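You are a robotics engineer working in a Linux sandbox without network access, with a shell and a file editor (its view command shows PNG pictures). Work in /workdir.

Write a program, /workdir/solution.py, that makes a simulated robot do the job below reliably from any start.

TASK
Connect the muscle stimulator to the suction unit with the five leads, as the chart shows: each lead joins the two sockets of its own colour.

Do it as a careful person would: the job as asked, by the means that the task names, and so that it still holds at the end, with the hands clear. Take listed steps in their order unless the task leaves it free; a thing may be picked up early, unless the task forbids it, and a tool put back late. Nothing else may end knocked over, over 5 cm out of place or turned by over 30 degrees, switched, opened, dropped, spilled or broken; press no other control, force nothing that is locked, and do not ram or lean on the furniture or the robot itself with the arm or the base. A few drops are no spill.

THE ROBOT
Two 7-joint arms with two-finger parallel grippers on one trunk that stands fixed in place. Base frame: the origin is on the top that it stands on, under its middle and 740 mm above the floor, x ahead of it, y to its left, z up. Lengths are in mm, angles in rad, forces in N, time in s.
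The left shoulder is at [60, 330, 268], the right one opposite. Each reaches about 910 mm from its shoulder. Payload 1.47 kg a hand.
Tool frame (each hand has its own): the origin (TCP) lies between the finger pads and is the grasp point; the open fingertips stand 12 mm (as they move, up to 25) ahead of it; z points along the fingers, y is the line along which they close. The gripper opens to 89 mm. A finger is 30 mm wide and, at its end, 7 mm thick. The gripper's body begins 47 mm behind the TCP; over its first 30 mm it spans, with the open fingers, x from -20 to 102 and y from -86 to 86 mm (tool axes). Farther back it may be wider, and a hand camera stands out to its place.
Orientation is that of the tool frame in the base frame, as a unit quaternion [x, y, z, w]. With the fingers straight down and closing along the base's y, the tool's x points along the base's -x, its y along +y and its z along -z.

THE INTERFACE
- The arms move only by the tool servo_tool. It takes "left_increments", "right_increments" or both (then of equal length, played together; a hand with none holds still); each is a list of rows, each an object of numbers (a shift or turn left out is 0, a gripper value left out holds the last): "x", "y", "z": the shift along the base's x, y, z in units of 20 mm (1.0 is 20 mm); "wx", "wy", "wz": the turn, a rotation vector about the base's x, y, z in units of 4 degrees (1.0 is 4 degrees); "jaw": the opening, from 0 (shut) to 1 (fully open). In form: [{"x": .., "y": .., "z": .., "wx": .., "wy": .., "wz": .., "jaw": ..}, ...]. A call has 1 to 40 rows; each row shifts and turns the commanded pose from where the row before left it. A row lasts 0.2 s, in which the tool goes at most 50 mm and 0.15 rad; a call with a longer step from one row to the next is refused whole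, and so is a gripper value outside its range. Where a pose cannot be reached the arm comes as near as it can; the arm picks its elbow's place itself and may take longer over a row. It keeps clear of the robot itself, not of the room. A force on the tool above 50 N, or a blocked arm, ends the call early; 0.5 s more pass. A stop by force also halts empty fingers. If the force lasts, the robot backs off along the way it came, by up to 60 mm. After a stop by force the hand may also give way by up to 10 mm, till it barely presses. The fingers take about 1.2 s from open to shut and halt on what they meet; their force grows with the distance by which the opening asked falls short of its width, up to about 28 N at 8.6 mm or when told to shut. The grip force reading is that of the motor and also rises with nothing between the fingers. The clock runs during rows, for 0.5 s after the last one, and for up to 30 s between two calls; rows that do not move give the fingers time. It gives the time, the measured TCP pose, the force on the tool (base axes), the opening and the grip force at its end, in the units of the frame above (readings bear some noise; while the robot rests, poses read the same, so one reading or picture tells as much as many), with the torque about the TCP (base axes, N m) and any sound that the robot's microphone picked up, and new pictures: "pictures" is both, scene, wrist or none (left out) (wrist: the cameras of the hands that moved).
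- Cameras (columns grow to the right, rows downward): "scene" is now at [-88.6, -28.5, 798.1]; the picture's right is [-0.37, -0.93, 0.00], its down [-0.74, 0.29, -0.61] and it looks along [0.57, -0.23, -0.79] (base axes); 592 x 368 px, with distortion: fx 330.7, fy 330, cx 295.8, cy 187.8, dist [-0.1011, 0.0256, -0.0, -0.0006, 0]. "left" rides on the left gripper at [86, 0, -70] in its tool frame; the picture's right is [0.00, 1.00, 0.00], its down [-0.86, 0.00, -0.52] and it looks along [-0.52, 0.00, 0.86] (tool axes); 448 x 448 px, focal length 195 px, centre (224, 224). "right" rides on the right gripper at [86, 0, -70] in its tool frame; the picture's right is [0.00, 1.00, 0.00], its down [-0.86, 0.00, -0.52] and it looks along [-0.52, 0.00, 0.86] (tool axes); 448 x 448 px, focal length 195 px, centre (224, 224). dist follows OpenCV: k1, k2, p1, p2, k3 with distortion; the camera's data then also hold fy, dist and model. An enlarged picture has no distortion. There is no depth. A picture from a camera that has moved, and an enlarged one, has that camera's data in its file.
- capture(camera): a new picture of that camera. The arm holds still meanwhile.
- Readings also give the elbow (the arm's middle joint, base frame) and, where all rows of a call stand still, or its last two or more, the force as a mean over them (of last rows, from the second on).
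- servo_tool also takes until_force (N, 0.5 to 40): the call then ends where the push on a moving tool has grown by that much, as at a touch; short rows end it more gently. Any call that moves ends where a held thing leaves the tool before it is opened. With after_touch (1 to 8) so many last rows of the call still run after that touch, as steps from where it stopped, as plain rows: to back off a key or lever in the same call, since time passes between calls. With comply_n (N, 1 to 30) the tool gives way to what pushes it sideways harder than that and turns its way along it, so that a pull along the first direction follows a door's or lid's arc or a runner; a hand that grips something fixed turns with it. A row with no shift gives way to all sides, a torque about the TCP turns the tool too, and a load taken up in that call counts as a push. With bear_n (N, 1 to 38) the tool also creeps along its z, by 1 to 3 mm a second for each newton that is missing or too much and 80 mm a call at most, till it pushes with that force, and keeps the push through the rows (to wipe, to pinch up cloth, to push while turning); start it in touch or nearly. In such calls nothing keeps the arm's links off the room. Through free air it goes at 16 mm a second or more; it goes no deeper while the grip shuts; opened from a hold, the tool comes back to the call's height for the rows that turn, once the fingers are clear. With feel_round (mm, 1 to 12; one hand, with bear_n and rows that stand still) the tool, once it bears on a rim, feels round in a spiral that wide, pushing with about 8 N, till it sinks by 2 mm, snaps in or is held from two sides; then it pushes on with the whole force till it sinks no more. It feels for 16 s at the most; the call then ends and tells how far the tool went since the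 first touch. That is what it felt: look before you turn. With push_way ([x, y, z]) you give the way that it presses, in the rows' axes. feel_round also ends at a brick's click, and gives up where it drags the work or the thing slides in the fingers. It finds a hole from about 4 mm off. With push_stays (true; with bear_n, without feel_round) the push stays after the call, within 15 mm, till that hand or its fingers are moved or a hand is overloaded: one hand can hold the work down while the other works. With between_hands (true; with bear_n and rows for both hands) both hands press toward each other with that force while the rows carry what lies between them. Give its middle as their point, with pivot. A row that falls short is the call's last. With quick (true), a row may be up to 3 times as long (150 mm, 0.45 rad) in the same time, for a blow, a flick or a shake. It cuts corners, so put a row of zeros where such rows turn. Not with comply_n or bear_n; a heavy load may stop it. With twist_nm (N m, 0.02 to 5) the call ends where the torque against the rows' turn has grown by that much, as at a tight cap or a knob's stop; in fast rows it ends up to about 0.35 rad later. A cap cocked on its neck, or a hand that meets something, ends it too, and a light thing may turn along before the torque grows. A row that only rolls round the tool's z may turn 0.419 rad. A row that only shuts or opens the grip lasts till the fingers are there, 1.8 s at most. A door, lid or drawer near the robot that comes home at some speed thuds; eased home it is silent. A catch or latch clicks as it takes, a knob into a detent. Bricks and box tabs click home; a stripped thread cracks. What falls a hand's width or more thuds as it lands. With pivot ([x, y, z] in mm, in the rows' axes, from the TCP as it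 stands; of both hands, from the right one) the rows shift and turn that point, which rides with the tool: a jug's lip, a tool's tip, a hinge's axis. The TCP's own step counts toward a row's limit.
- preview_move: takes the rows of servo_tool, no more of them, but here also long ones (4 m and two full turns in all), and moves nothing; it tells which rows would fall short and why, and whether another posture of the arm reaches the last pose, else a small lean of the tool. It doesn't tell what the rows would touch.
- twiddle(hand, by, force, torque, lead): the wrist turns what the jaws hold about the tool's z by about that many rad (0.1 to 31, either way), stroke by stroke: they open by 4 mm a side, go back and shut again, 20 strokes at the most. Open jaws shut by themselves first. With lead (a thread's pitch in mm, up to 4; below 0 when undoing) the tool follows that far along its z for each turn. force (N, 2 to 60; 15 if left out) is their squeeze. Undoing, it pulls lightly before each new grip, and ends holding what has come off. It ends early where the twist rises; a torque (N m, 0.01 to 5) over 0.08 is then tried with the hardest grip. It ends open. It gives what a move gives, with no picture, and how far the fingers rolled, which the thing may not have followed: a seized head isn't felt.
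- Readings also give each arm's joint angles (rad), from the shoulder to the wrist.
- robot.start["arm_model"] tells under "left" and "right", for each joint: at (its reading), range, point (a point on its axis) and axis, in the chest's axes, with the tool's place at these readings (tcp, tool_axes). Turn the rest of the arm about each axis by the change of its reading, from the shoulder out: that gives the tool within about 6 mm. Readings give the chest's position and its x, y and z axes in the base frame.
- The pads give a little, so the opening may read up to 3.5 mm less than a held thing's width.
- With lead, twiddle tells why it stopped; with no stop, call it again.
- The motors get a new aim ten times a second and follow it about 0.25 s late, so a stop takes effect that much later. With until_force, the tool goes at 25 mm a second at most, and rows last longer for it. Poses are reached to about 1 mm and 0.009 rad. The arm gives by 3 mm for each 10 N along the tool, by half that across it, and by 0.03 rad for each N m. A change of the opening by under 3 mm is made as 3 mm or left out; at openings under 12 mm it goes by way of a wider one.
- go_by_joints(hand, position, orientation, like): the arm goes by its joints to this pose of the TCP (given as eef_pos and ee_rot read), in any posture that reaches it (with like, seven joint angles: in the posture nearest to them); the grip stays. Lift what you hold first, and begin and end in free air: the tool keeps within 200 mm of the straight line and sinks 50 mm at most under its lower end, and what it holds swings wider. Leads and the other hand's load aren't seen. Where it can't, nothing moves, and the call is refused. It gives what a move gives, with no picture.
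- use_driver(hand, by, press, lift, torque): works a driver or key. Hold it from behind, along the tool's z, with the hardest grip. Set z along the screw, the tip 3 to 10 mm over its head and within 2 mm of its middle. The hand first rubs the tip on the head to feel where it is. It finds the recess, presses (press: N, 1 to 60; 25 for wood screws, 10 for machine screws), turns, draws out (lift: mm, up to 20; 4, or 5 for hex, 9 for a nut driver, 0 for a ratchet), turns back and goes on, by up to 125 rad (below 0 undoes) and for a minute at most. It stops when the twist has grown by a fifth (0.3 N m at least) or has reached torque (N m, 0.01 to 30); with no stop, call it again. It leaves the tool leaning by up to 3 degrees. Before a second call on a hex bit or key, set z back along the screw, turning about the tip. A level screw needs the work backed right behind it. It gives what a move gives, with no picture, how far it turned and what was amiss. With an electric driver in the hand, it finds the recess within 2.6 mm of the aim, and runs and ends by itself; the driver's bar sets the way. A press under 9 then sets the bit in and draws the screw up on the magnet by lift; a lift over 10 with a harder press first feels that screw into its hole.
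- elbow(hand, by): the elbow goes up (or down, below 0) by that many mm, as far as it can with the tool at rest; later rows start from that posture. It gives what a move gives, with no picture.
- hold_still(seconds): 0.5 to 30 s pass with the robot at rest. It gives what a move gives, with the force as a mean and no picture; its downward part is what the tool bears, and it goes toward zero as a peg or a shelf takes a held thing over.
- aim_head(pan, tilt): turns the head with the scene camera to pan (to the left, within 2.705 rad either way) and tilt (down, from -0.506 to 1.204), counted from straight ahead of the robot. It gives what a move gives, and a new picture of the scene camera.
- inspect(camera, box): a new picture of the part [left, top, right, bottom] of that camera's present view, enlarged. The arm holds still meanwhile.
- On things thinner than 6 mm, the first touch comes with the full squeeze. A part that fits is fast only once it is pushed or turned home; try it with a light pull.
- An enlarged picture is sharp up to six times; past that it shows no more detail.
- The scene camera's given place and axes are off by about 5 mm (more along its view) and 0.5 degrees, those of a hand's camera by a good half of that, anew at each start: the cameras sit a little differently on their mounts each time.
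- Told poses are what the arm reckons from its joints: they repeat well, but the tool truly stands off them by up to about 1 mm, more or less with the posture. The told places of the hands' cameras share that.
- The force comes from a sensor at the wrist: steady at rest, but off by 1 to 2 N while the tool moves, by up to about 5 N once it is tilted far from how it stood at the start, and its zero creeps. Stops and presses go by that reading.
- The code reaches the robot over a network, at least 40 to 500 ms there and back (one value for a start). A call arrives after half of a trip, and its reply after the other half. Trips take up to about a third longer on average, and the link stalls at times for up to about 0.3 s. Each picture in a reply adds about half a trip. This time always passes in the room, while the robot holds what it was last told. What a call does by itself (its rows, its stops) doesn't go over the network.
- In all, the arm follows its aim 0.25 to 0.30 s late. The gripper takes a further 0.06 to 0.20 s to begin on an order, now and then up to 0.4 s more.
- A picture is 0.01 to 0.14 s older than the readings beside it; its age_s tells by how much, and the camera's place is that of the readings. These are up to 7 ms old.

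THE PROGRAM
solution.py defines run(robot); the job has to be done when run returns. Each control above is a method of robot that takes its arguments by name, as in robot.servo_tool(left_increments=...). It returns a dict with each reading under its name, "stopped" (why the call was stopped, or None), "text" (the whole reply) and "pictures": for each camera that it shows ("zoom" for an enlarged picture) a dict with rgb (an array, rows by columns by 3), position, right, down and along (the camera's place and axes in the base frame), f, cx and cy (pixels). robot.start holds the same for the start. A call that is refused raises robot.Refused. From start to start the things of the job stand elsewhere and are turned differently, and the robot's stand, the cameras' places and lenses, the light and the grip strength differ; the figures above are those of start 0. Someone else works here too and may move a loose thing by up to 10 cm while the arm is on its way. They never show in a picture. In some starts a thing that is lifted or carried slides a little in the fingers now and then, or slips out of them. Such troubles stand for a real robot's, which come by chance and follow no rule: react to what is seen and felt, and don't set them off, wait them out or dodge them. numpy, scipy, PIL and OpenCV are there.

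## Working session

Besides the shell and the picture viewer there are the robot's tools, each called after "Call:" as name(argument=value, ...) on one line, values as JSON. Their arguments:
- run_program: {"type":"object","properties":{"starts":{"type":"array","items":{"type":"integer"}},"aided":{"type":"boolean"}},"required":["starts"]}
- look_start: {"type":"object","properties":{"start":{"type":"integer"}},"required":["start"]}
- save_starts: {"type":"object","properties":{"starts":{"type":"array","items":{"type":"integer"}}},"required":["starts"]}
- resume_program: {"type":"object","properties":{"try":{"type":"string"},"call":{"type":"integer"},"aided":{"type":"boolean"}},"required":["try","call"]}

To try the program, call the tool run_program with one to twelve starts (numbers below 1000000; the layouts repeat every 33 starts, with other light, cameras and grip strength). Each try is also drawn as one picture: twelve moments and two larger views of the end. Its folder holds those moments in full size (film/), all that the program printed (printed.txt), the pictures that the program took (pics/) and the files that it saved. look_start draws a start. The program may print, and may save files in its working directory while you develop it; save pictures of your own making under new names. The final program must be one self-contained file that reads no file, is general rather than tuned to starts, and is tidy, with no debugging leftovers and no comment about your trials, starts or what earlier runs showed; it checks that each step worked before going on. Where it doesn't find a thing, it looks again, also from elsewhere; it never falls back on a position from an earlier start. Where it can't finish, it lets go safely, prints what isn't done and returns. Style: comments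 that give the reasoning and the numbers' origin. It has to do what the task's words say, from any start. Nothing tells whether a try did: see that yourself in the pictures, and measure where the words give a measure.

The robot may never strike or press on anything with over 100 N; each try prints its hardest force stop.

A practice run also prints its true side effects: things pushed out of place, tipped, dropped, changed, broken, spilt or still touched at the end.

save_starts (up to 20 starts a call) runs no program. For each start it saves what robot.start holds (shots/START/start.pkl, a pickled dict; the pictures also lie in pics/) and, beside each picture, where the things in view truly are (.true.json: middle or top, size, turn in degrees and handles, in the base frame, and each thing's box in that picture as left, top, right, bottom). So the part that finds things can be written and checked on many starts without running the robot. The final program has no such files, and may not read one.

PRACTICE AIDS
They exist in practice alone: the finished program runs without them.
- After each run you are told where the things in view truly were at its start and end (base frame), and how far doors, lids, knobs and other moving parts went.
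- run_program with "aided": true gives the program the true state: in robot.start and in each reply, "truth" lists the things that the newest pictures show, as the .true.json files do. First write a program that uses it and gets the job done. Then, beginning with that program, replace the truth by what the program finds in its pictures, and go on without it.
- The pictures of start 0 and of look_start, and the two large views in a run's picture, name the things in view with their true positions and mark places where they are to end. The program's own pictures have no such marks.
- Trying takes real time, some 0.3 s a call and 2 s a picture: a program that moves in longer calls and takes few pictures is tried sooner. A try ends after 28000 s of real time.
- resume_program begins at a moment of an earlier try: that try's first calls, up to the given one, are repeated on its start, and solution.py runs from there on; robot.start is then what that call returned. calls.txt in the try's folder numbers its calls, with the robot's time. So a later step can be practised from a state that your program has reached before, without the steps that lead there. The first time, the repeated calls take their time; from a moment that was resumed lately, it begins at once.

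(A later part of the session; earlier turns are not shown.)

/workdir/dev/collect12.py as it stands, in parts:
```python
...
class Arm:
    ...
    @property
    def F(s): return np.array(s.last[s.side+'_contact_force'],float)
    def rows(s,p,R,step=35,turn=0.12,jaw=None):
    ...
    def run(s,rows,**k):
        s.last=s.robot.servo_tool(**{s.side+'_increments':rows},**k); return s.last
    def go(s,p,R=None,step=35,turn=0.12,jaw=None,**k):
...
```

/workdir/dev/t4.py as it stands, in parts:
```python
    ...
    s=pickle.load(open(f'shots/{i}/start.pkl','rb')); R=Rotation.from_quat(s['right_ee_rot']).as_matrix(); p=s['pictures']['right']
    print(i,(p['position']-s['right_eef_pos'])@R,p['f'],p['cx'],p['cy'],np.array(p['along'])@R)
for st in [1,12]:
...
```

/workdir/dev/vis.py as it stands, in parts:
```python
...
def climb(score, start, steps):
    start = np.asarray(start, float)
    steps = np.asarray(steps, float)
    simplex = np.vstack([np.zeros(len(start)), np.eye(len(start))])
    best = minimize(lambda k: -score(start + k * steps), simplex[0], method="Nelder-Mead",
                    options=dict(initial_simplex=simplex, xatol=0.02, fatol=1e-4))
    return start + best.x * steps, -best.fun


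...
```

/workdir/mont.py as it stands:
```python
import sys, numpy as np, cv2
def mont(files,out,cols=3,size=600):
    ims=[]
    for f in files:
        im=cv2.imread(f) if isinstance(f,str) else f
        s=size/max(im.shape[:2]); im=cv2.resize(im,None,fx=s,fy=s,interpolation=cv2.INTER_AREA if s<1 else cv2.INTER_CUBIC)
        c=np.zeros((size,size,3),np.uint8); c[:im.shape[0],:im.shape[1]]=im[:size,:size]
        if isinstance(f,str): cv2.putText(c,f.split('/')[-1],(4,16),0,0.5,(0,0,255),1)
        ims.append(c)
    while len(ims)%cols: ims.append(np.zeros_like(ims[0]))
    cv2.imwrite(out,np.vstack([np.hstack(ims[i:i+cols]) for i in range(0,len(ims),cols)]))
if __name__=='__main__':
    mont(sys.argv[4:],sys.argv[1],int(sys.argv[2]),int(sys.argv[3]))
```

```bash
cd /workdir && ls runs/012_start1/pics | head; cat runs/012_start1/pics/004*.json; cat > src.py <<'E'
"""Plugs the five leads into the muscle stimulator and the suction unit."""
from typing import NamedTuple

import cv2
import numpy as np
from scipy.ndimage import map_coordinates
from scipy.optimize import minimize
from scipy.spatial.transform import Rotation

UP = np.array([0.0, 0.0, 1.0])
DEG = np.pi / 180
COLOURS = ("red", "yellow", "green", "blue", "black")
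BLACK = COLOURS.index("black")

BOARD_Z = 10.0
UNIT_WIDTH, UNIT_DEPTH, UNIT_TOP, KNOB_TOP = 240.0, 110.0, 95.0, 107.0
SOCKET_Z, SOCKET_PITCH, DISC_R, RING_R = 49.5, 44.1, 12.0, 3.5
BODY_R, BODY_HALF, PIN, BOOT = 7.0, 14.0, 9.0, 10.0

FINGERS_DOWN = np.diag([-1.0, 1.0, -1.0])
FINGER_TIP, FINGER_HALF, FINGER_THICK = 25.0, 15.5, 7.0
JAW_FULL, JAW_AJAR = 89.0, 21.0


class Trouble(Exception):
    """A step did not work out."""


def trace(*words):
    pass


def normed(v):
    return np.asarray(v, float) / np.linalg.norm(v)


def level(heading):
    return np.array([np.cos(heading), np.sin(heading), 0.0])


def wrap(heading):
    return (heading + 40 * DEG) % (2 * np.pi) - 40 * DEG


def both_ways(limit, step):
    return [0.0] + [sign * a * DEG for a in range(step, limit + 1, step) for sign in (1, -1)]


def climb(score, start, steps):
    start, steps = np.asarray(start, float), np.asarray(steps, float)
    simplex = np.vstack([np.zeros(len(start)), np.eye(len(start))])
    best = minimize(lambda k: -score(start + k * steps), simplex[0], method="Nelder-Mead",
                    options=dict(initial_simplex=simplex, xatol=0.02, fatol=1e-4))
    return start + best.x * steps, -best.fun


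# ---------------------------------------------------------------- arms

class Pose(NamedTuple):
    p: np.ndarray
    heading: float
    tilt: float = 0.0
    roll: float = 0.0

    @property
    def R(self):
        return Rotation.from_euler("ZXY", [self.heading, self.roll, -self.tilt]).as_matrix() @ FINGERS_DOWN

    def at(self, points):
        return self.p + np.asarray(points, float) @ self.R.T

    def moved(self, shift):
        return self._replace(p=self.p + shift)

    def backed(self, distance):
        return self.moved(-distance * self.R[:, 2])

    def placing(self, point, where):
        return self.moved(where - self.at(point))


class Arm:
    def __init__(self, robot, side):
        self.robot, self.side, self.reply = robot, side, robot.start
        self.shoulder = np.array([60.0, 330.0 if side == "left" else -330.0, 268.0])

    @property
    def pose(self):
        R = Rotation.from_quat(self.reply[self.side + "_ee_rot"]).as_matrix()
        heading, roll, pitch = Rotation.from_matrix(R @ FINGERS_DOWN).as_euler("ZXY")
        return Pose(np.array(self.reply[self.side + "_eef_pos"], float), wrap(heading), -pitch, roll)

    @property
    def force(self):
        return np.array(self.reply[self.side + "_contact_force"], float)

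    @property
    def width(self):
        return self.reply[self.side + "_width"]

    def reaches(self, pose):
        z = pose.R[:, 2]
        out = pose.p - 247 * z - self.shoulder
        return 172 < np.linalg.norm(out - 76 * normed(out - (out @ z) * z)) < 630

    def within_reach(self, pose):
        leans = sorted(((t, r) for t in both_ways(35, 5) for r in both_ways(35, 5)), key=lambda a: np.hypot(*a))
        for tilt, roll in leans:
            leaning = pose._replace(tilt=pose.tilt + tilt, roll=pose.roll + roll)
            if self.reaches(leaning):
                return leaning
        raise Trouble("a place is out of reach")

    def play(self, rows, **options):
        for first in range(0, len(rows), 40):
            self.reply = self.robot.servo_tool(**{self.side + "_increments": rows[first:first + 40]}, **options)
            if self.reply["stopped"]:
                trace("stopped", self.side, self.reply["stopped"][:90], self.force)
                return False
        return True

    def move(self, *goals, step=35.0, jaw=None, **options):
        rows, at = [], self.pose
        for goal in goals:
            a, b = np.r_[at], np.r_[goal._replace(heading=wrap(goal.heading))]
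            count = int(np.ceil(max(np.linalg.norm(b[:3] - a[:3]) / step, np.abs(b[3:] - a[3:]).sum() / 0.13, 1)))
            for k in np.linspace(a, b, count + 1)[1:]:
                to = Pose(k[:3], *k[3:])
                turn = Rotation.from_matrix(to.R @ at.R.T).as_rotvec()
                rows.append(dict(zip(("x", "y", "z", "wx", "wy", "wz"),
                                     np.r_[(to.p - at.p) / 20, turn / (4 * DEG)].tolist())))
                at = to
        if jaw is not None:
            rows[0]["jaw"] = jaw / JAW_FULL
        return self.play(rows + [{}], **options)

    def go(self, *goals, tolerance=6.0, **options):
        for _ in range(3):
            if not self.move(*goals, **options):
                raise Trouble(f"the {self.side} arm was stopped on its way")
            goals = goals[-1:]
            off = np.linalg.norm(self.pose.at([[0, 0, 20], [20, 0, 0]]) - goals[0].at([[0, 0, 20], [20, 0, 0]]), axis=1).max()
            if off < tolerance:
                return
        trace("off", off)
        if off > 6:
            raise Trouble(f"the {self.side} arm does not get to its place")

    def grip(self, opening):
        self.play([{"jaw": opening / JAW_FULL}, {}])


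def gripper_points(opening):
    h = opening / 2
    lines = [((x, y, FINGER_TIP), (x, y, -15)) for x in (-16, 16) for y in (h, h + FINGER_THICK)]
    for x in (-8, 8):
        lines += [((x, h + 14, 18), (x, h + 14, -13)), ((x, h + 17, -15), (x, h + 52, -43)),
                  ((x, h + 52, -43), (x, 53, -75))]
    for x in (-21, 33):
        lines += [((x, 0, -47), (x, 53, -47)), ((x, 53, -47), (x, 45, -130))]
    lines += [((-56, 0, -82), (-56, 18, -82)), ((76, 20, -60), (112, 20, -64))]
    half = np.vstack([np.linspace(a, b, 9) for a, b in lines])
    return np.vstack([half, half * [1, -1, 1]])


# ---------------------------------------------------------------- pictures

class View:
    def __init__(self, picture, shift):
        self.axes = np.array([picture["right"], picture["down"], picture["along"]])
        self.eye = np.array(picture["position"]) + shift @ self.axes
        self.f = picture["f"]
        self.centre = np.array([picture["cx"], picture["cy"]]) - 0.5
        r, g, b = np.moveaxis(cv2.GaussianBlur(picture["rgb"].astype(np.float32), (0, 0), 0.7), 2, 0)
        value = np.maximum(np.maximum(r, g), b)
        lead = np.array([(r - np.maximum(g, b)) / 0.62, (np.minimum(r, g) - b) / 0.56,
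                         (g - np.maximum(r, b)) / 0.38, (b - np.maximum(r, g)) / 0.37]) / (value + 20)
        hues = np.clip(2 * lead - 0.5, 0, 1)
        dark = np.clip((0.7 - value / np.percentile(value, 80)) / 0.35, 0, 1)
        self.maps = np.concatenate([hues, [dark * (1 - hues.max(0))]])

    def project(self, points):
        q = (points - self.eye) @ self.axes.T
        return q[..., :2] / np.maximum(q[..., 2:], 1.0) * self.f + self.centre

    def cast(self, pixels, z):
        ray = (np.asarray(pixels, float) - self.centre) / self.f @ self.axes[:2] + self.axes[2]
        return self.eye + ray * (z - self.eye[2]) / np.minimum(ray[..., 2:], -1e-3)

    def pixels_per_mm(self, points):
        return self.f / ((points - self.eye) @ self.axes[2])

    def sample(self, colour, points):
        px = self.project(points)
        layer = np.broadcast_to(colour, px.shape[:-1])
        return map_coordinates(self.maps, [layer, px[..., 1], px[..., 0]], order=1, cval=np.nan)

    def match(self, colour, outline, blur=1.0):
        points, outward = outline
        step = blur * np.array([0.5, 1.0, 2.0])[:, None, None] * outward
        inside, outside = self.sample(colour, np.array([points - step, points + step]))
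        return np.nan_to_num(inside - outside).mean()

    def fit(self, colour, outline, start, steps, blurs=(2.5, 1.0)):
        for blur in blurs:
            start, score = climb(lambda k: self.match(colour, outline(k), blur), start, blur * np.array(steps))
        return start, score


def plug_outline(centre, axis, eye):
    along = (eye - centre) @ axis
    near = normed(eye - centre - along * axis)
    side = np.cross(axis, near)
    body = np.linspace(-12, 12, 9)[:, None]
    boot = np.linspace(0.35, 0.95, 4)[:, None]
    arc = np.linspace(-1.1, 1.1, 9)[:, None]
    points, outward = [], []
    for sign in (-1, 1):
        rim = near if sign * along < BODY_HALF else -near
        points += [body * axis + sign * BODY_R * side,
                   -(BODY_HALF + BOOT * boot) * axis + sign * (4.5 - 1.5 * boot) * side,
                   sign * BODY_HALF * axis + BODY_R * (np.cos(arc) * rim + np.sin(arc) * side)]
        outward += [np.tile(sign * side, (len(body) + len(boot), 1)),
                    np.cos(arc) * sign * axis + np.sin(arc) * side]
    return centre + np.vstack(points), np.vstack(outward)


def finger_outline(pose, opening):
    edges = [((14.6, 3, 11.1), (14.6, 7, 11.1), (0.7, 0, 0.7)), ((15, 7.7, 8), (15, 7.7, -4), (0, 1, 0)),
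             ((11, 0, 11), (-11, 0, 11), (0, -1, 0)), ((-15, 0.4, 7), (-15, 0.4, -8), (0, -1, 0))]
    points = np.vstack([np.linspace(a, b, 8) for a, b, _ in edges]) + [0, opening / 2, 0]
    outward = np.repeat([n for _, _, n in edges], 8, axis=0)
    return (pose.at(np.vstack([points, points * [1, -1, 1]])),
            np.vstack([outward, outward * [1, -1, 1]]) @ pose.R.T)


class Plug(NamedTuple):
    centre: np.ndarray
    heading: float
    score: float


def find_plugs(view, colour, z):
    thickness = cv2.distanceTransform((view.maps[colour] > 0.5).astype(np.uint8), cv2.DIST_L2, 5)
    rows, columns = np.nonzero((thickness > 2) & (thickness >= cv2.dilate(thickness, np.ones((7, 7)))))
    spots = view.cast(np.c_[columns, rows], z)
    radii = thickness[rows, columns] / view.pixels_per_mm(spots)
    tried, plugs = [], []

    def outline(k):
        return plug_outline(np.array([k[0], k[1], z]), level(k[2]), view.eye)

    for spot in spots[(radii > 4) & (radii < 13)]:
        if any(np.linalg.norm(spot - other) < 8 for other in tried):
            continue
        tried.append(spot)
        guesses = [np.r_[(spot + s * level(a))[:2], a] for a in np.arange(0, 360, 15) * DEG for s in (-6, 0, 6)]
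        guess = max(guesses, key=lambda k: view.match(colour, outline(k), 2.0))
        k, score = max((view.fit(colour, outline, guess + [0, 0, turn], [1, 1, 0.05]) for turn in (0, np.pi)),
                       key=lambda result: result[1])
        plugs.append(Plug(np.array([k[0], k[1], z]), k[2], score))
    plugs.sort(key=lambda plug: -plug.score)
    return [plug for i, plug in enumerate(plugs) if plug.score > 0.35
            and all(np.linalg.norm(plug.centre - better.centre) > 20 for better in plugs[:i])]


class Unit:
    def __init__(self, place, colours):
        self.place, self.colours = np.array(place, float), list(colours)
        self.plugged = set()

    @property
    def middle(self):
        return np.array([self.place[0], self.place[1], SOCKET_Z])

    @property
    def along(self):
        return level(self.place[2])

    @property
    def heading(self):
        return self.place[2] + 90 * DEG

    @property
    def inward(self):
        return level(self.heading)

    def at(self, right, depth, z):
        return self.middle + right * self.along + depth * self.inward + (z - SOCKET_Z) * UP

    def offset(self, colour):
        return (self.colours.index(colour) - 2) * SOCKET_PITCH

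    def socket(self, colour):
        return self.at(self.offset(colour), 0, SOCKET_Z)

    def circle(self, angles):
        return np.outer(np.sin(angles), self.along) + np.outer(np.cos(angles), UP)

    def fit(self, view):
        def outline(place):
            trial = Unit(place, self.colours)
            radial = trial.circle(np.arange(0, 360, 15) * DEG)
            return np.vstack([trial.socket(c) + DISC_R * radial for c in self.colours]), np.tile(radial, (5, 1))
        place, score = view.fit(np.repeat(self.colours, 24), outline, self.place, [1, 1, 0.01])
        return place, score

    def clearance(self, points):
        local = np.c_[(points - self.middle) @ np.array([self.along, self.inward]).T, points[:, 2]]
        half = UNIT_WIDTH / 2
        boxes = [((-half, 0, 0), (half, UNIT_DEPTH, UNIT_TOP)), ((-half, 44, 0), (half, 76, KNOB_TOP))]
        boxes += [((self.offset(c) - BODY_R, -2 * BODY_HALF - BOOT, SOCKET_Z - BODY_R),
                   (self.offset(c) + BODY_R, 0, SOCKET_Z + BODY_R)) for c in self.plugged]
        return min(np.maximum(low - local, local - high).max(1).min() for low, high in np.array(boxes))

    def depth_of(self, view, colour):
        depths = np.arange(-6, PIN + 3, 0.2)
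        scores = [view.match(colour, plug_outline(self.socket(colour) + (d - PIN - BODY_HALF) * self.inward,
                                                  self.inward, view.eye)) for d in depths]
        return depths[np.argmax(scores)], max(scores)


def find_units(view):
    blobs = []
    for colour in range(BLACK):
        mask = cv2.morphologyEx((view.maps[colour] > 0.4).astype(np.uint8), cv2.MORPH_CLOSE, np.ones((3, 3)))
        _, _, stats, middles = cv2.connectedComponentsWithStats(mask)
        spots = view.cast(middles[1:], SOCKET_Z)
        sizes = stats[1:, 2:4].max(1) / view.pixels_per_mm(spots) / (2 * DISC_R)
        blobs += [(colour, spot) for spot in spots[(sizes > 0.4) & (sizes < 1.6)]]
    found = []
    for first, a in blobs:
        for second, b in blobs:
            if first == second or abs(np.linalg.norm(b - a) - SOCKET_PITCH) > 6 or np.cross(b - a, a - view.eye)[2] < 0:
                continue
            along = normed(b - a)
            for slot in range(4):
                middle = (a + b) / 2 + (1.5 - slot) * SOCKET_PITCH * along
                unit = Unit([middle[0], middle[1], np.arctan2(along[1], along[0])], range(5))
                spots = np.array([unit.socket(i) + 8 * unit.circle(np.arange(0, 360, 45) * DEG) for i in range(5)])
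                shares = np.array([np.nan_to_num(view.sample(c, spots)).mean(1) for c in range(5)])
                unit.colours = shares.argmax(0).tolist()
                if len(set(unit.colours)) == 5 and shares.max(0).min() > 0.15:
                    unit.place, score = unit.fit(view)
                    found.append((score, unit))
    units = []
    for score, unit in sorted(found, key=lambda item: -item[0]):
        if score > 0.25 and all(np.linalg.norm(unit.middle - other.middle) > 100 for other in units):
            units.append(unit)
    return units
E
cat > dev/t6.py <<'E'
import pickle, sys, time
sys.path.insert(0,'/workdir')
from src import *
np.set_printoptions(precision=1,suppress=True,linewidth=170)
for st in [1,5,12,29,40]:
    o=pickle.load(open(f'runs/012_start{st}/out.pkl','rb'))
    O,yaw=o['frame']; U=level(yaw); V=level(yaw+np.pi/2)
    e=o['fingers']; v=View(e['pic'],np.zeros(3))
    h,r,p=Rotation.from_matrix(e['R']@FINGERS_DOWN).as_euler('ZXY'); P,N=finger_outline(Pose(e['p'],h,-p,r),e['w'])
    s,sc=v.fit(BLACK,lambda s:(P-s@v.axes,N),np.zeros(3),[1,1,1],(4,2,1))
    print(st,s,round(sc,2),[(u.place,u.colours) for u in find_units(View(o['survey']['pic'],s))])
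    for k in ['overA','overB','pickA','pickB']:
        t=time.time(); v=View(o[k]['pic'],s); out=[]
        for c in range(5):
            for pl in find_plugs(v,c,17):
                d=pl.centre-O; out.append('%s(%.1f,%.1f,%d|%.2f)'%(COLOURS[c][:3],d@U,d@V,(np.degrees(pl.heading-yaw)+90)%360-90,pl.score))
        print('  ',k,' '.join(out),round(time.time()-t,1))
E
python3 dev/t6.py
```

```text
000_left.json
000_left.png
000_right.json
000_right.png
000_scene.json
000_scene.png
005_zoom.json
005_zoom.png
008_zoom.json
008_zoom.png
1 [ 0.5  1.4 -1.7] 0.84 [(array([ 552.1, -311.1,   -0.2]), [1, 0, 2, 3, 4]), (array([ 294.7, -272.3,   -0.2]), [0, 1, 3, 2, 4])]
   overA red(-228.7,-90.9,180|0.79) red(-228.7,58.4,-17|0.40) yel(-228.8,-29.1,179|0.66) yel(64.5,59.8,199|0.44) gre(-228.7,2.0,180|0.72) blu(-228.6,-121.9,179|0.80) bla(-25.5,61.4,14|0.37) bla(-282.0,179.1,-82|0.36) 4.8
   overB red(229.5,-91.1,0|0.79) yel(229.2,-29.0,0|0.69) yel(34.2,57.8,-12|0.37) gre(229.1,1.6,0|0.72) gre(-120.3,59.1,162|0.38) blu(229.5,-122.3,0|0.81) blu(179.2,58.1,196|0.36) bla(229.2,-60.1,0|0.61) bla(-61.8,56.5,-21|0.41) bla(237.0,60.9,19|0.38) 3.3
   pickA red(-228.0,-90.0,179|0.85) yel(-228.7,-27.9,180|0.84) gre(-228.8,3.3,179|0.83) blu(-227.9,-120.8,180|0.83) bla(-228.3,-58.7,0|0.42) bla(-322.0,-22.8,-13|0.35) bla(-321.1,-92.5,187|0.35) 0.9
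   pickB red(228.3,-91.8,0|0.85) yel(228.2,-29.8,0|0.85) gre(228.0,0.9,0|0.85) blu(228.5,-122.9,0|0.74) bla(227.8,-60.8,0|0.69) 0.7
5 [ 1.5  2.8 -1.4] 0.82 [(array([ 548.4, -367.4,   -0.1]), [1, 0, 2, 3, 4]), (array([ 290.3, -333.1,   -0.1]), [0, 1, 3, 2, 4])]
   overA red(-230.4,-89.8,179|0.78) red(-229.5,59.3,-16|0.39) yel(-230.5,-27.9,179|0.67) yel(60.9,57.0,200|0.42) gre(-230.1,3.0,179|0.70) blu(-230.3,-120.8,179|0.80) bla(-37.3,57.0,197|0.37) bla(-281.9,178.3,-82|0.36) 4.5
   overB red(226.9,-90.5,0|0.76) yel(227.0,-28.8,0|0.69) yel(33.4,59.1,-15|0.37) gre(227.1,1.8,0|0.71) blu(226.8,-121.5,0|0.79) bla(226.6,-59.8,0|0.63) bla(227.1,56.9,201|0.37) bla(-62.8,58.5,-21|0.37) 3.3
   pickA red(-229.2,-90.3,179|0.84) yel(-229.2,-28.2,179|0.84) gre(-229.0,2.6,179|0.74) blu(-229.5,-121.3,180|0.84) bla(-318.3,-92.9,192|0.42) bla(-316.7,-23.7,164|0.41) 1.3
   pickB red(226.6,-90.3,0|0.83) yel(226.9,-28.7,0|0.84) gre(226.8,1.9,0|0.82) blu(226.4,-121.1,0|0.81) bla(226.3,-59.5,0|0.66) 0.9
12 [0.6 1.7 8. ] 0.88 [(array([ 343.7, -213.9,    0.2]), [0, 1, 3, 2, 4]), (array([ 595.7, -150.8,    0.2]), [1, 0, 2, 3, 4])]
   overA red(-230.5,-91.8,180|0.77) red(-231.1,57.6,-18|0.38) yel(-230.7,-29.6,179|0.67) yel(61.2,57.5,201|0.40) gre(-230.5,1.4,179|0.71) blu(-230.5,-123.0,180|0.80) bla(-35.7,57.9,196|0.36) 4.3
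   overB red(228.0,-90.4,0|0.76) yel(227.8,-28.4,0|0.68) yel(32.1,58.7,-16|0.37) gre(227.5,2.3,0|0.70) blu(228.3,-121.6,0|0.79) blu(177.4,58.8,196|0.36) bla(227.6,-59.8,0|0.60) bla(-64.2,57.1,-22|0.39) bla(236.0,61.9,21|0.38) 3.4
   pickA red(-228.2,-91.9,180|0.85) yel(-228.2,-29.7,180|0.84) gre(-228.2,1.2,180|0.63) blu(-228.2,-123.0,181|0.80) bla(-320.4,-97.2,194|0.37) 1.3
   pickB red(228.4,-89.3,0|0.84) yel(228.5,-27.3,0|0.84) gre(228.2,3.7,0|0.61) blu(228.6,-120.4,0|0.75) bla(227.9,-58.4,0|0.66) 0.9
29 [-0.   2.9  2.2] 0.84 [(array([ 457.6, -338.7,    0.6]), [0, 1, 3, 2, 4])]
   overA red(-229.0,-90.3,179|0.78) red(-227.9,58.5,-21|0.39) yel(-228.7,-28.2,179|0.67) yel(65.0,56.9,202|0.42) yel(-178.1,58.9,-16|0.35) gre(-228.3,2.7,179|0.70) blu(-229.5,-121.2,179|0.80) bla(-33.9,57.6,194|0.37) 3.3
   overB red(228.6,-92.4,0|0.77) yel(229.2,-30.3,0|0.70) yel(34.4,58.3,-17|0.38) gre(229.1,0.4,0|0.69) blu(228.6,-123.6,0|0.80) blu(179.2,57.2,196|0.35) bla(228.7,-61.5,0|0.54) bla(-61.9,57.5,-26|0.40) bla(237.9,59.8,20|0.38) 4.6
   pickA red(-229.0,-90.7,179|0.83) yel(-228.5,-28.6,179|0.84) gre(-228.3,2.5,178|0.69) blu(-229.5,-121.7,180|0.86) bla(-318.0,-25.1,164|0.41) bla(-319.5,-92.8,173|0.36) 1.2
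   pickB red(228.6,-92.6,0|0.84) yel(229.1,-30.4,0|0.85) gre(229.1,0.5,0|0.82) blu(228.7,-123.8,-1|0.81) bla(228.4,-61.4,0|0.66) 1.0
40 [-1.7  1.3  0.6] 0.79 [(array([ 338.7, -183.4,    0.2]), [0, 1, 3, 2, 4]), (array([ 593.8, -129.7,    0.2]), [1, 0, 2, 3, 4])]
   overA red(-228.4,-88.7,179|0.77) red(-227.5,60.2,-20|0.38) yel(-228.3,-26.6,179|0.64) yel(65.2,59.6,197|0.43) gre(-227.9,4.1,180|0.66) blu(-228.5,-119.6,179|0.79) 5.0
   overB red(228.4,-91.4,0|0.77) yel(229.1,-29.4,0|0.66) yel(34.5,59.0,-14|0.37) gre(229.1,1.2,0|0.70) blu(228.2,-122.5,0|0.79) bla(228.4,-60.7,0|0.58) bla(-60.2,57.1,-25|0.37) bla(228.1,57.1,197|0.36) 3.7
   pickA red(-228.5,-89.3,179|0.84) yel(-228.4,-27.2,179|0.83) gre(-228.0,3.8,179|0.84) blu(-228.7,-120.0,180|0.80) bla(-318.7,-26.5,168|0.38) bla(-318.4,-96.4,194|0.38) 1.3
   pickB red(227.8,-91.5,0|0.84) yel(228.4,-29.7,0|0.84) gre(228.3,0.9,0|0.82) blu(227.6,-122.5,0|0.81) bla(227.6,-60.6,0|0.66) 0.7cat: 'runs/012_start1/pics/004*.json': No such file or directory
```

```bash
cd /workdir && cat > dev/t7.py <<'E'
import pickle, sys, time
sys.path.insert(0,'/workdir')
from src import *
from mont import mont
ims=[]
for st in [1,12,29]:
    o=pickle.load(open(f'runs/012_start{st}/out.pkl','rb'))
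    for k in ['overA','pickA','overB','pickB']:
        v=View(o[k]['pic'],np.zeros(3)); ims.append(cv2.cvtColor((v.maps[4]*255).astype(np.uint8),cv2.COLOR_GRAY2BGR))
    rgb=o['pickA']['pic']['rgb']; print(st,np.percentile(rgb.max(2),[50,80]));print(rgb[295,180:260:3].T)
mont(ims,'v/blk.png',4,340)
E
python3 dev/t7.py
```

```text
1 [118. 153.]
[[75 74 80 80 71 65 74 37 31 43 55 58 51 51 45 46 43 38 38 43 59 58 66 67
  66 70 68]
 [80 80 86 86 77 72 77 35 27 39 50 57 51 47 43 42 40 38 35 39 61 61 69 73
  69 74 75]
 [74 75 80 81 73 64 72 28 23 38 49 53 46 47 41 42 41 36 35 39 57 57 66 68
  67 73 70]]
12 [ 94. 129.]
[[63 64 61 61 57 58 45 28 28 30 40 43 40 37 34 30 25 27 24 30 44 42 45 48
  50 53 52]
 [68 68 65 65 62 62 45 26 25 28 37 39 39 34 31 27 22 25 22 28 44 45 49 51
  52 56 57]
 [64 63 62 61 59 59 39 22 23 25 36 38 36 34 31 26 22 22 22 27 43 42 48 49
  50 53 53]]
29 [116. 159.]
[[72 69 61 64 60 64 42 36 40 51 57 49 47 46 41 42 41 40 41 58 60 58 63 60
  68 69 73]
 [77 75 70 71 67 69 41 36 40 50 55 48 48 45 41 41 40 40 42 61 67 67 70 69
  75 75 80]
 [74 75 68 68 66 66 37 33 39 50 56 47 47 45 39 42 38 39 43 61 66 68 69 68
  74 75 78]]
```

View /workdir/v/blk.png

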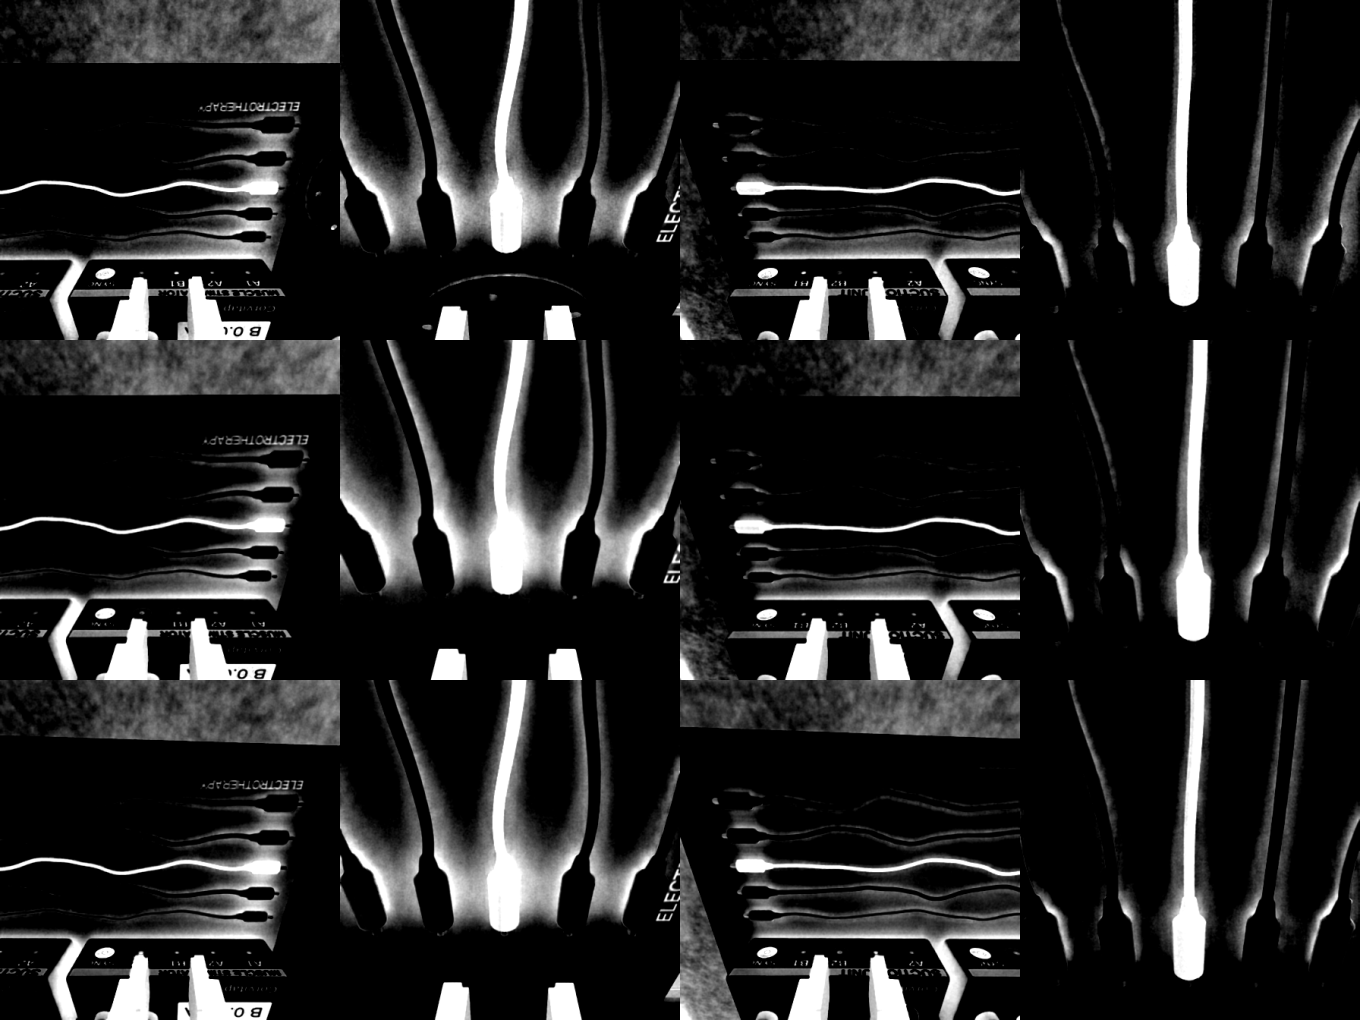

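```bash
cd /workdir && python3 - <<'E'
s=open('src.py').read()
s=s.replace("""        dark = np.clip((0.7 - value / np.percentile(value, 80)) / 0.35, 0, 1)
""","""        dark = np.maximum(2 * np.log(0.75 * np.percentile(value, 80) / (value + 3)), 0)
""")
s=s.replace("return np.nan_to_num(inside - outside).mean()","return np.nan_to_num(np.clip(inside - outside, -1, 1)).mean()")
a=s.index("def find_plugs"); b=s.index("class Unit")
s=s[:a]+'''def fit_plug(view, colour, centre, heading):
    def outline(k):
        return plug_outline(np.array([k[0], k[1], centre[2]]), level(k[2]), view.eye)

    k, score = max((view.fit(colour, outline, [centre[0], centre[1], heading + turn], [1, 1, 0.05])
                    for turn in (0, np.pi)), key=lambda result: result[1])
    return Plug(np.array([k[0], k[1], centre[2]]), wrap(k[2]), score)


def find_plugs(view, colour, middle, reach, allowed):
    x, y = np.meshgrid(*2 * [np.arange(-reach, reach, 1.5)])
    grid = middle + np.dstack([x, y, 0 * x])
    plan = np.nan_to_num(view.sample(colour, grid)).astype(np.float32)
    plan = cv2.morphologyEx(plan, cv2.MORPH_OPEN, cv2.getStructuringElement(cv2.MORPH_ELLIPSE, (7, 7)))
    blobs = cv2.GaussianBlur(plan, (0, 0), 3) - cv2.GaussianBlur(plan, (0, 0), 8)
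    plugs = []
    for spot in grid[(blobs > 0.12) & (blobs >= cv2.dilate(blobs, np.ones((11, 11))))]:
        if not allowed(spot):
            continue
        guesses = [(spot + s * level(a), a) for a in np.arange(0, 360, 15) * DEG for s in (-5, 0, 5)]
        scores = [view.match(colour, plug_outline(c, level(a), view.eye), 2.0) for c, a in guesses]
        if max(scores) > 0.25:
            plugs.append(fit_plug(view, colour, *guesses[np.argmax(scores)]))
    plugs.sort(key=lambda plug: -plug.score)
    return [plug for i, plug in enumerate(plugs) if plug.score > 0.35
            and all(np.linalg.norm(plug.centre - better.centre) > 20 for better in plugs[:i])]


'''+s[b:]
s=s.replace("shares = np.array([np.nan_to_num(view.sample(c, spots)).mean(1) for c in range(5)])","shares = np.array([np.nan_to_num(view.sample(c, spots)).clip(0, 1).mean(1) for c in range(5)])")
open('src.py','w').write(s)
t=open('dev/t6.py').read()
t=t.replace("find_plugs(v,c,17)","find_plugs(v,c,O+17*UP+U*(160 if k[-1]=='B' else -160),200,lambda p:(p-O)@V<30 and (p-v.eye)@v.axes[1]<0.07*(p-v.eye)@v.axes[2])")
open('dev/t6.py','w').write(t)
E
python3 dev/t6.py | sed -E 's/(red|yel|gre|blu)\([^|]*\|0\.[5-9].\) ?//g'
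```

```text
1 [ 0.6  1.5 -1.8] 0.99 [(array([ 552.1, -310.9,   -0.1]), [1, 0, 2, 3, 4]), (array([ 294.7, -272.2,   -0.2]), [0, 1, 3, 2, 4])]
   overA bla(-229.1,-59.7,180|0.84) bla(-232.7,-12.9,-1|0.36) bla(-179.0,-64.1,-11|0.35) 1.1
   overB bla(229.3,-60.0,0|0.88) 1.1
   pickA bla(-228.8,-58.7,179|0.81) 0.7
   pickB bla(228.4,-60.8,0|0.86) 0.5
5 [ 1.4  2.9 -1.3] 1.0 [(array([ 548.5, -367.3,   -0.1]), [1, 0, 2, 3, 4]), (array([ 290.4, -333. ,   -0.1]), [0, 1, 3, 2, 4])]
   overA bla(-230.0,-58.7,179|0.81) 0.9
   overB bla(226.9,-59.6,0|0.84) 0.9
   pickA bla(-229.7,-59.0,179|0.84) 0.8
   pickB bla(226.7,-59.6,0|0.87) 0.6
12 [0.5 1.6 8.1] 0.99 [(array([ 343.9, -214. ,    0.2]), [0, 1, 3, 2, 4]), (array([ 595.7, -150.8,    0.3]), [1, 0, 2, 3, 4])]
   overA bla(-230.5,-60.9,180|0.83) 1.1
   overB bla(227.8,-59.8,0|0.82) 1.1
   pickA bla(-228.3,-60.5,179|0.84) 0.9
   pickB bla(228.0,-58.5,0|0.87) 0.6
29 [0.  3.1 2.4] 0.99 [(array([ 457.5, -338.4,    0.6]), [0, 1, 3, 2, 4]), (array([ 634.9, -215. ,    0.6]), [4, 1, 0, 2, 3])]
   overA bla(-228.8,-58.9,178|0.77) bla(-185.4,-62.9,-8|0.38) 1.1
   overB bla(228.7,-61.2,0|0.83) 1.0
   pickA bla(-229.4,-59.5,179|0.80) 0.9
   pickB bla(229.0,-61.3,0|0.85) 0.6
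40 [-1.5  0.9  1. ] 1.0 [(array([ 338.7, -183.9,    0.2]), [0, 1, 3, 2, 4]), (array([ 593.6, -130.3,    0.2]), [1, 0, 2, 3, 4])]
   overA bla(-228.1,-57.8,179|0.79) 1.1
   overB bla(228.2,-60.9,0|0.79) 1.2
   pickA bla(-227.8,-58.2,179|0.78) 0.8
   pickB bla(227.2,-60.4,0|0.84) 0.7
```

```bash
cd /workdir && python3 - <<'E'
s=open('src.py').read()
s=s.replace("plug.score > 0.35","plug.score > 0.48")
s=s.replace("""            a, b = np.r_[at], np.r_[goal._replace(heading=wrap(goal.heading))]
""","""            a, b = np.r_[at.p, at[1:]], np.r_[goal.p, wrap(goal.heading), goal[2:]]
""")
s=s.replace('''    def clearance(self, points):''','''    def socket_in(self, view, colour):
        ring, top = self.circle(np.arange(0, 360, 15) * DEG), self.circle(np.arange(-36, 37, 6) * DEG)
        points, outward = np.vstack([3.9 * ring, DISC_R * top]), np.vstack([-0.5 * ring, top])

        def outline(k):
            return self.at(self.offset(colour) + k[0], k[1], SOCKET_Z) + points, outward

        tries = np.arange(-5, 5.1, 0.5)
        guess = max(((a, b) for a in tries for b in tries), key=lambda k: view.match(colour, outline(k)))
        k, score = view.fit(colour, outline, guess, [0.3, 0.3], [1.0])
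        trace("socket", k, score)
        return self.at(self.offset(colour) + k[0], k[1], SOCKET_Z), score

    def clearance(self, points):''')
s+='''

# ---------------------------------------------------------------- the job

class Grip(NamedTuple):
    centre: np.ndarray
    tilt: float


def straddle(plug, tilt, roll, lead):
    pose = Pose(np.zeros(3), plug.heading, tilt, roll)
    axis, across = level(plug.heading), pose.R[:, 1]
    half = JAW_AJAR / 2 + FINGER_THICK
    corners = pose.at([(x, y, FINGER_TIP) for x in (-FINGER_HALF, FINGER_HALF) for y in (-half, half)])
    offset = np.linalg.solve([axis, across, UP],
                             [BODY_HALF - lead - (corners @ axis).max(), 0, 0.3 - BODY_R - corners[:, 2].min()])
    return pose.moved(plug.centre + offset)


class Job:
    def __init__(self, robot):
        self.robot = robot
        self.right, self.left = Arm(robot, "right"), Arm(robot, "left")
        self.first_pose, self.first_view = self.right.pose, View(robot.start["pictures"]["right"], np.zeros(3))
        self.shift = np.zeros(3)
        self.units = []
        self.holding = None

    # ---- looking

    def look(self, box):
        return View(self.robot.inspect(camera="right", box=box)["pictures"]["zoom"], self.shift)

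    def look_at(self, point, size):
        pose = self.right.pose
        middle = self.first_view.project(self.first_pose.at((point - pose.p) @ pose.R))
        corner = np.clip(np.round(middle - size / 2), 0, 448 - size).astype(int)
        return self.look(np.r_[corner, corner + size].tolist())

    def calibrate(self, unit):
        for distance in (200, 230, 170):
            self.right.go(self.right.within_reach(Pose(unit.at(0, -distance, 200), unit.heading)), jaw=JAW_FULL)
            view = self.look([99, 198, 349, 448])
            points, outward = finger_outline(self.right.pose, self.right.width)
            shift, score = view.fit(BLACK, lambda k: (points - k @ view.axes, outward), np.zeros(3), [1, 1, 1], (4, 2, 1))
            trace("calibrate", shift, score)
            if score > 0.75:
                self.shift = shift
                return
        raise Trouble("the fingers are not seen well enough to line up the camera")

    def overview(self, unit, sideways):
        pose = self.right.within_reach(Pose(unit.at(sideways, -60, 210), unit.heading, 5 * DEG))
        self.right.go(pose, jaw=JAW_AJAR)
        return self.look_at(unit.at(sideways, -105, BOARD_Z), 300)

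    def survey(self):
        self.left.go(Pose(self.left.pose.p * [1, 1, 0] + 400 * UP, 0), Pose(np.array([400.0, 300, 400]), 0), jaw=0)
        for x, y, heading in ((470, -450, 95), (600, -500, 110), (400, -560, 75), (470, -250, 90)):
            pose = Pose(np.array([x, y, 400.0]), heading * DEG, 15 * DEG)
            if not self.right.reaches(pose):
                pose = self.right.within_reach(pose)
            self.right.reply = self.robot.go_by_joints(
                hand="right", position=pose.p.tolist(), orientation=Rotation.from_matrix(pose.R).as_quat().tolist(),
                like=[-0.4, -0.05, 0.0, 1.6, 0.25, 1.7, 1.1])
            self.right.play([{}])
            for rough in find_units(self.look([74, 0, 374, 300])):
                trace("rough", rough.place, rough.colours)
                if any(np.linalg.norm(rough.middle - unit.middle) < 100 for unit in self.units):
                    continue
                if not self.shift.any():
                    self.calibrate(rough)
                view = self.overview(rough, 0)
                for unit in find_units(view):
                    trace("unit", unit.place, unit.colours, unit.fit(view)[1])
                    if unit.fit(view)[1] > 0.6 and all(np.linalg.norm(unit.middle - u.middle) > 100 for u in self.units):
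                        self.units.append(unit)
            if len(self.units) == 2:
                self.units.sort(key=lambda unit: unit.middle @ self.units[0].along if False else unit.middle @ rough.along)
                return
        raise Trouble("the two socket panels were not found")

    def side_of(self, unit):
        return -1 if unit is self.units[0] else 1

    def read_panel(self, unit):
        view = self.overview(unit, 30 * self.side_of(unit))
        place, score = unit.fit(view)
        trace("panel", place - unit.place, score)
        if score < 0.4:
            raise Trouble("a socket panel is not where it was")
        unit.place = place
        fits = {colour: unit.depth_of(view, colour) for colour in unit.colours}
        trace("depths", np.array([fits[c] for c in unit.colours]).ravel())
        depths = {colour: depth for colour, (depth, score) in fits.items() if score > 0.35 and depth > 1.5}
        unit.plugged = set(depths)
        return view, depths

    def lies_free(self, spot, view):
        ray = spot - view.eye
        if ray @ view.axes[1] > 0.09 * (ray @ view.axes[2]):
            return False
        sight = spot + np.linspace(0, 1, 30)[:, None] * ray * (KNOB_TOP - spot[2]) / ray[2]
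        return all(unit.clearance(sight) > 1 for unit in self.units)

    def plugs_in(self, view, colour, middle, reach):
        middle = np.r_[middle[:2], BOARD_Z + BODY_R]
        return find_plugs(view, colour, middle, reach, lambda spot: self.lies_free(spot, view))

    def search(self, view, unit, colour):
        side = self.side_of(unit)
        for sideways in (None, 130, -100, -290):
            if sideways is not None:
                view = self.overview(unit, sideways * side)
            plugs = self.plugs_in(view, colour, view.eye, 300)
            if plugs:
                return max(plugs, key=lambda plug: side * (plug.centre @ unit.along))
        raise Trouble(f"no loose {COLOURS[colour]} plug is seen")

    # ---- planning

    def fits(self, *poses, margin=2.0):
        hand = gripper_points(JAW_AJAR)
        return all(self.right.reaches(pose) for pose in poses) and all(
            unit.clearance(pose.at(hand)) > margin for pose in poses for unit in self.units)

    def seat_pose(self, unit, socket, grip):
        for roll in both_ways(35, 5):
            pose = Pose(np.zeros(3), unit.heading, grip.tilt, roll).placing(grip.centre, socket - BODY_HALF * unit.inward)
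            if self.fits(pose, pose.moved(-35 * unit.inward), pose.backed(45), margin=0.0):
                return pose
        return None

    def plan_grasp(self, plug, unit, colour):
        leans = [(tilt * DEG, roll) for tilt in range(0, 36, 5) for roll in both_ways(10, 2)]
        for tilt, roll in sorted(leans, key=lambda lean: lean[0] + 3 * abs(lean[1])):
            pose = straddle(plug, tilt, roll, 5)
            grip = Grip((plug.centre - pose.p) @ pose.R, tilt)
            if self.fits(*map(pose.backed, (0, 20, 45, 70))) and self.seat_pose(unit, unit.socket(colour), grip):
                return pose, grip
        leans = [(tilt * DEG, roll) for tilt in range(0, 36, 5) for roll in both_ways(30, 1)]
        for tilt, roll in sorted(leans, key=lambda lean: lean[0] + 6 * abs(lean[1])):
            pose = straddle(plug, tilt, roll, -8)
            if self.fits(*map(pose.backed, (0, 20, 45, 70))):
                return pose, None
        raise Trouble(f"the {COLOURS[colour]} plug lies where the fingers can't get at it")

    # ---- the left hand

    def hold(self, unit):
        if self.holding is unit and self.right.reply["left_contact_force"][2] > 15:
            return
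        self.let_go()
        poses = (Pose(np.zeros(3), unit.place[2], tilt * DEG, -20 * DEG).placing((0, 0, FINGER_TIP), unit.at(20, 88, UNIT_TOP))
                 for tilt in range(0, 36, 2))
        pose = next((pose for pose in poses if self.left.reaches(pose)), None)
        if pose is None:
            raise Trouble("the left hand can't reach the unit")
        trace("hold", pose.p, np.degrees(pose[1:]))
        self.holding = unit
        self.left.go(pose.backed(250), pose.backed(25))
        if self.left.move(pose.backed(-6), step=2, until_force=5):
            raise Trouble("the left hand does not meet the unit's top")
        self.left.play([{}] * 8, bear_n=32, push_way=[0, 0, -1], push_stays=True)
        trace("held", self.left.force, self.left.pose.p - pose.p)

    def let_go(self):
        if self.holding:
            self.left.go(self.left.pose.backed(250), tolerance=15)
            self.holding = None

    # ---- the right hand

    def pick(self, plug, unit, colour):
        pose, grip = self.plan_grasp(plug, unit, colour)
        above = pose.backed(70)
        self.right.go(above.moved((140 - above.p[2]) * UP), above, jaw=JAW_AJAR)
        view = self.look_at(plug.centre, 130)
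        near = self.plugs_in(view, colour, plug.centre, 40)
        trace("plug", plug, "near", near)
        if not near:
            raise Trouble(f"the {COLOURS[colour]} plug is no longer there")
        plug = near[0]
        pose, grip = self.plan_grasp(plug, unit, colour)
        trace("grasp", np.degrees(pose[1:]), grip)
        self.right.go(pose.backed(70), pose.backed(25), tolerance=0.8)
        self.right.move(pose, step=2.5, until_force=5)
        at = self.right.pose
        trace("down", at.p - pose.p, self.right.force)
        if at.p[2] > pose.p[2] + 4.5:
            raise Trouble("the fingers met something on the way down")
        if grip is None:
            self.rake(plug, pose)
            return None
        self.right.grip(0)
        trace("shut", self.right.width, self.right.reply["right_grip_force"], self.right.force)
        if not self.has_plug():
            raise Trouble("the fingers did not shut on the plug")
        at = self.right.pose
        return Grip((plug.centre - at.p) @ at.R * [1, 0, 1], at.tilt)

    def has_plug(self):
        return 10.5 < self.right.width < 17

    def rake(self, plug, pose):
        unit = min(self.units, key=lambda unit: unit.clearance(plug.centre[None]))
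        way = -(75 + (plug.centre - unit.middle) @ unit.inward) * unit.inward
        path = [straddle(plug._replace(centre=plug.centre + k * way), pose.tilt, (1 - k) * pose.roll, -8).moved(0.7 * UP)
                for k in np.linspace(0.2, 1, 5)]
        self.right.move(*path, step=4, until_force=12)
        trace("raked", self.right.pose.p - path[-1].p)
        self.right.go(self.right.pose.backed(70))

    def carry(self, grip, unit, seat):
        start = self.right.pose
        lifted = start.backed(35)
        if self.fits(lifted.moved(-20 * level(start.heading))):
            lifted = lifted.moved(-20 * level(start.heading))
        lane = lifted.moved(-max(0, 90 + (lifted.at(grip.centre) - unit.middle) @ unit.inward) * unit.inward)
        before = seat.moved(-75 * unit.inward + 8 * UP)
        self.right.go(lifted, self.right.within_reach(lane), self.right.within_reach(before),
                      seat.moved(-35 * unit.inward).backed(-30 * grip.tilt), step=25)

    def regard(self, view, colour, grip):
        pose = self.right.pose

        def outline(k):
            return plug_outline(pose.at(k[:3]), pose.R @ [-np.cos(k[3]), 0, np.sin(k[3])], view.eye)

        start = np.r_[grip.centre, grip.tilt]
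        ray = normed(pose.at(grip.centre) - view.eye) @ pose.R
        k = start
        for blur in (2.5, 1.0):
            k, score = climb(lambda k: view.match(colour, outline(k), blur) - 0.01 * ((k - start)[:3] @ ray) ** 2,
                             k, blur * np.array([1, 0.3, 1, 0.05]))
        trace("in hand", k[:3] - start[:3], np.degrees(k[3] - start[3]), score)
        return Grip(k[:3], k[3]), score

    def insert(self, grip, unit, colour):
        socket = unit.socket(colour)
        self.carry(grip, unit, self.seat_pose(unit, socket, grip))
        view = self.look_at(socket - 18 * unit.inward, 130)
        seen, score = self.regard(view, colour, grip)
        socket, score = unit.socket_in(view, colour)
        grip = grip._replace(centre=grip.centre + [0, seen.centre[1], 0])
        seat = self.seat_pose(unit, socket, grip)
        trace("seat", np.degrees(seat[1:]))
        self.right.go(seat.moved(-(PIN + 3) * unit.inward), tolerance=0.4)
        f0, log = self.right.force, []
        for i in range(19):
            step = 1.5 * unit.inward / 20
            self.right.play([dict(x=step[0], y=step[1])])
            d = self.right.pose.at(grip.centre) - socket
            f = self.right.force - f0
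            log.append((d @ unit.inward + 23, -f @ unit.inward, d @ unit.along, d[2], f @ unit.along, f[2]))
            if log[-1][1] > 33 or (log[-1][0] > 9 and log[-1][1] > 15) or log[-1][0] > 12.5:
                break
        trace("profile", " ".join("%.1f/%.0f" % l[:2] for l in log), "| lat", np.array(log[0][2:]), np.array(log[-1][2:]))
        back = -log[-1][1] / 2.2 * unit.inward / 20
        self.right.play([dict(x=back[0], y=back[1]), {}])
        view = self.look_at(socket - 18 * unit.inward, 130)
        trace("depth", unit.depth_of(view, colour), "tool", (self.right.pose.at(grip.centre) - socket) @ unit.inward + 23)
        self.right.grip(JAW_AJAR)
        self.right.go(self.right.pose.backed(50))

    def recover(self):
        self.right.grip(JAW_AJAR)
        self.right.go(self.right.pose.backed(60), tolerance=15)

    def wire(self, unit):
        order = unit.colours[::self.side_of(unit)]
        tries = dict.fromkeys(order, 0)
        while True:
            self.hold(unit)
            view, depths = self.read_panel(unit)
            todo = [c for c in order if c not in depths and tries[c] < 3]
            if not todo:
                return
            colour = todo[0]
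            tries[colour] += 1
            trace("==", COLOURS[colour], self.right.reply["t"])
            try:
                grip = self.pick(self.search(view, unit, colour), unit, colour)
                if grip:
                    self.insert(grip, unit, colour)
            except Trouble as trouble:
                print(trouble)
                self.recover()


def run(robot):
    job = Job(robot)
    try:
        job.survey()
        for unit in job.units:
            job.wire(unit)
    except Trouble as trouble:
        print("Not done:", trouble)
    job.let_go()
'''
s=s.replace("unit.middle @ self.units[0].along if False else unit.middle @ rough.along","unit.middle @ rough.along")
open('src.py','w').write(s)
E
cat > dev/debug_tail.py <<'E'


np.set_printoptions(precision=2, suppress=True, linewidth=200)
_log = []


def trace(*words):
    _log.append(" ".join("%.2f" % w if isinstance(w, (float, np.floating)) else str(w) for w in words)
                .replace("np.float64", "").replace("array", ""))


_run = run
_print = print


def print(*words):
    trace("PRINT", *words)
    _print(*words)


def run(robot):
    import traceback
    count = [0]

    class Counting:
        def __getattr__(self, name):
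            thing = getattr(robot, name)
            if not callable(thing):
                return thing

            def call(**k):
                count[0] += 1
                r = thing(**k)
                if name == "inspect":
                    trace("   pic", count[0])
                return r
            return call
    try:
        _run(Counting())
    except Exception:
        trace(traceback.format_exc())
        _print(traceback.format_exc()[-600:])
    open("log.txt", "w").write("\n".join(_log) + "\n")
E
cat > mk.sh <<'E'
#!/bin/sh
cd /workdir && cat src.py dev/debug_tail.py > solution.py && python3 -c "import solution"
E
chmod +x mk.sh && ./mk.sh
```

```text
(no output)
```

Call:
run_program(starts=[0])

```text
start 0: the program ran to its end; ended at 407 s after 297 calls; force stops 0; side effects: none; picture: runs/013_start0/film.png
truly, at the start (base frame, mm): red lead middle [484.0, -297.0, 13.0]; red plug middle [258.0, -328.0, 17.0], turned 98.0 degrees; red plug middle [711.0, -267.0, 17.0], turned 99.0 degrees; yellow lead middle [476.0, -236.0, 13.0]; yellow plug middle [250.0, -266.0, 17.0], turned 98.0 degrees; yellow plug middle [703.0, -205.0, 17.0], turned -83.0 degrees; blue lead middle [489.0, -329.0, 13.0]; blue plug middle [262.0, -359.0, 17.0], turned 100.0 degrees; blue plug middle [715.0, -298.0, 17.0], turned -83.0 degrees; green lead middle [472.0, -205.0, 13.0]; green plug middle [245.0, -236.0, 17.0], turned 98.0 degrees; green plug middle [699.0, -175.0, 17.0], turned -83.0 degrees; black lead middle [480.0, -266.0, 13.0]; black plug middle [254.0, -297.0, 17.0], turned 101.0 degrees; black plug middle [707.0, -236.0, 17.0], turned -83.0 degrees; wiring chart middle [420.0, 122.0, 133.0], turned -11.0 degrees
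truly, at the end (base frame, mm): red lead middle [422.0, -292.0, 29.0]; red plug middle [258.0, -221.0, 49.0], turned 179.0 degrees; red plug middle [559.0, -180.0, 50.0], turned -165.0 degrees; yellow lead middle [446.0, -288.0, 26.0]; yellow plug middle [301.0, -216.0, 50.0], turned 155.0 degrees; yellow plug middle [516.0, -185.0, 50.0], turned 4.0 degrees; blue lead middle [506.0, -280.0, 31.0]; blue plug middle [345.0, -208.0, 50.0], turned 127.0 degrees; blue plug middle [646.0, -168.0, 50.0], turned 5.0 degrees; green lead middle [475.0, -207.0, 13.0]; green plug middle [248.0, -239.0, 17.0], turned -80.0 degrees; green plug middle [702.0, -179.0, 17.0], turned 98.0 degrees; black lead middle [577.0, -285.0, 21.0]; black plug middle [432.0, -197.0, 50.0], turned 165.0 degrees; black plug middle [784.0, -239.0, -3.0], turned 21.0 degrees; suction unit middle [594.0, -105.0, 59.0], turned 7.0 degrees
the fingers met something on the way down
the right arm does not get to its place
Not done: the right arm does not get to its place
```

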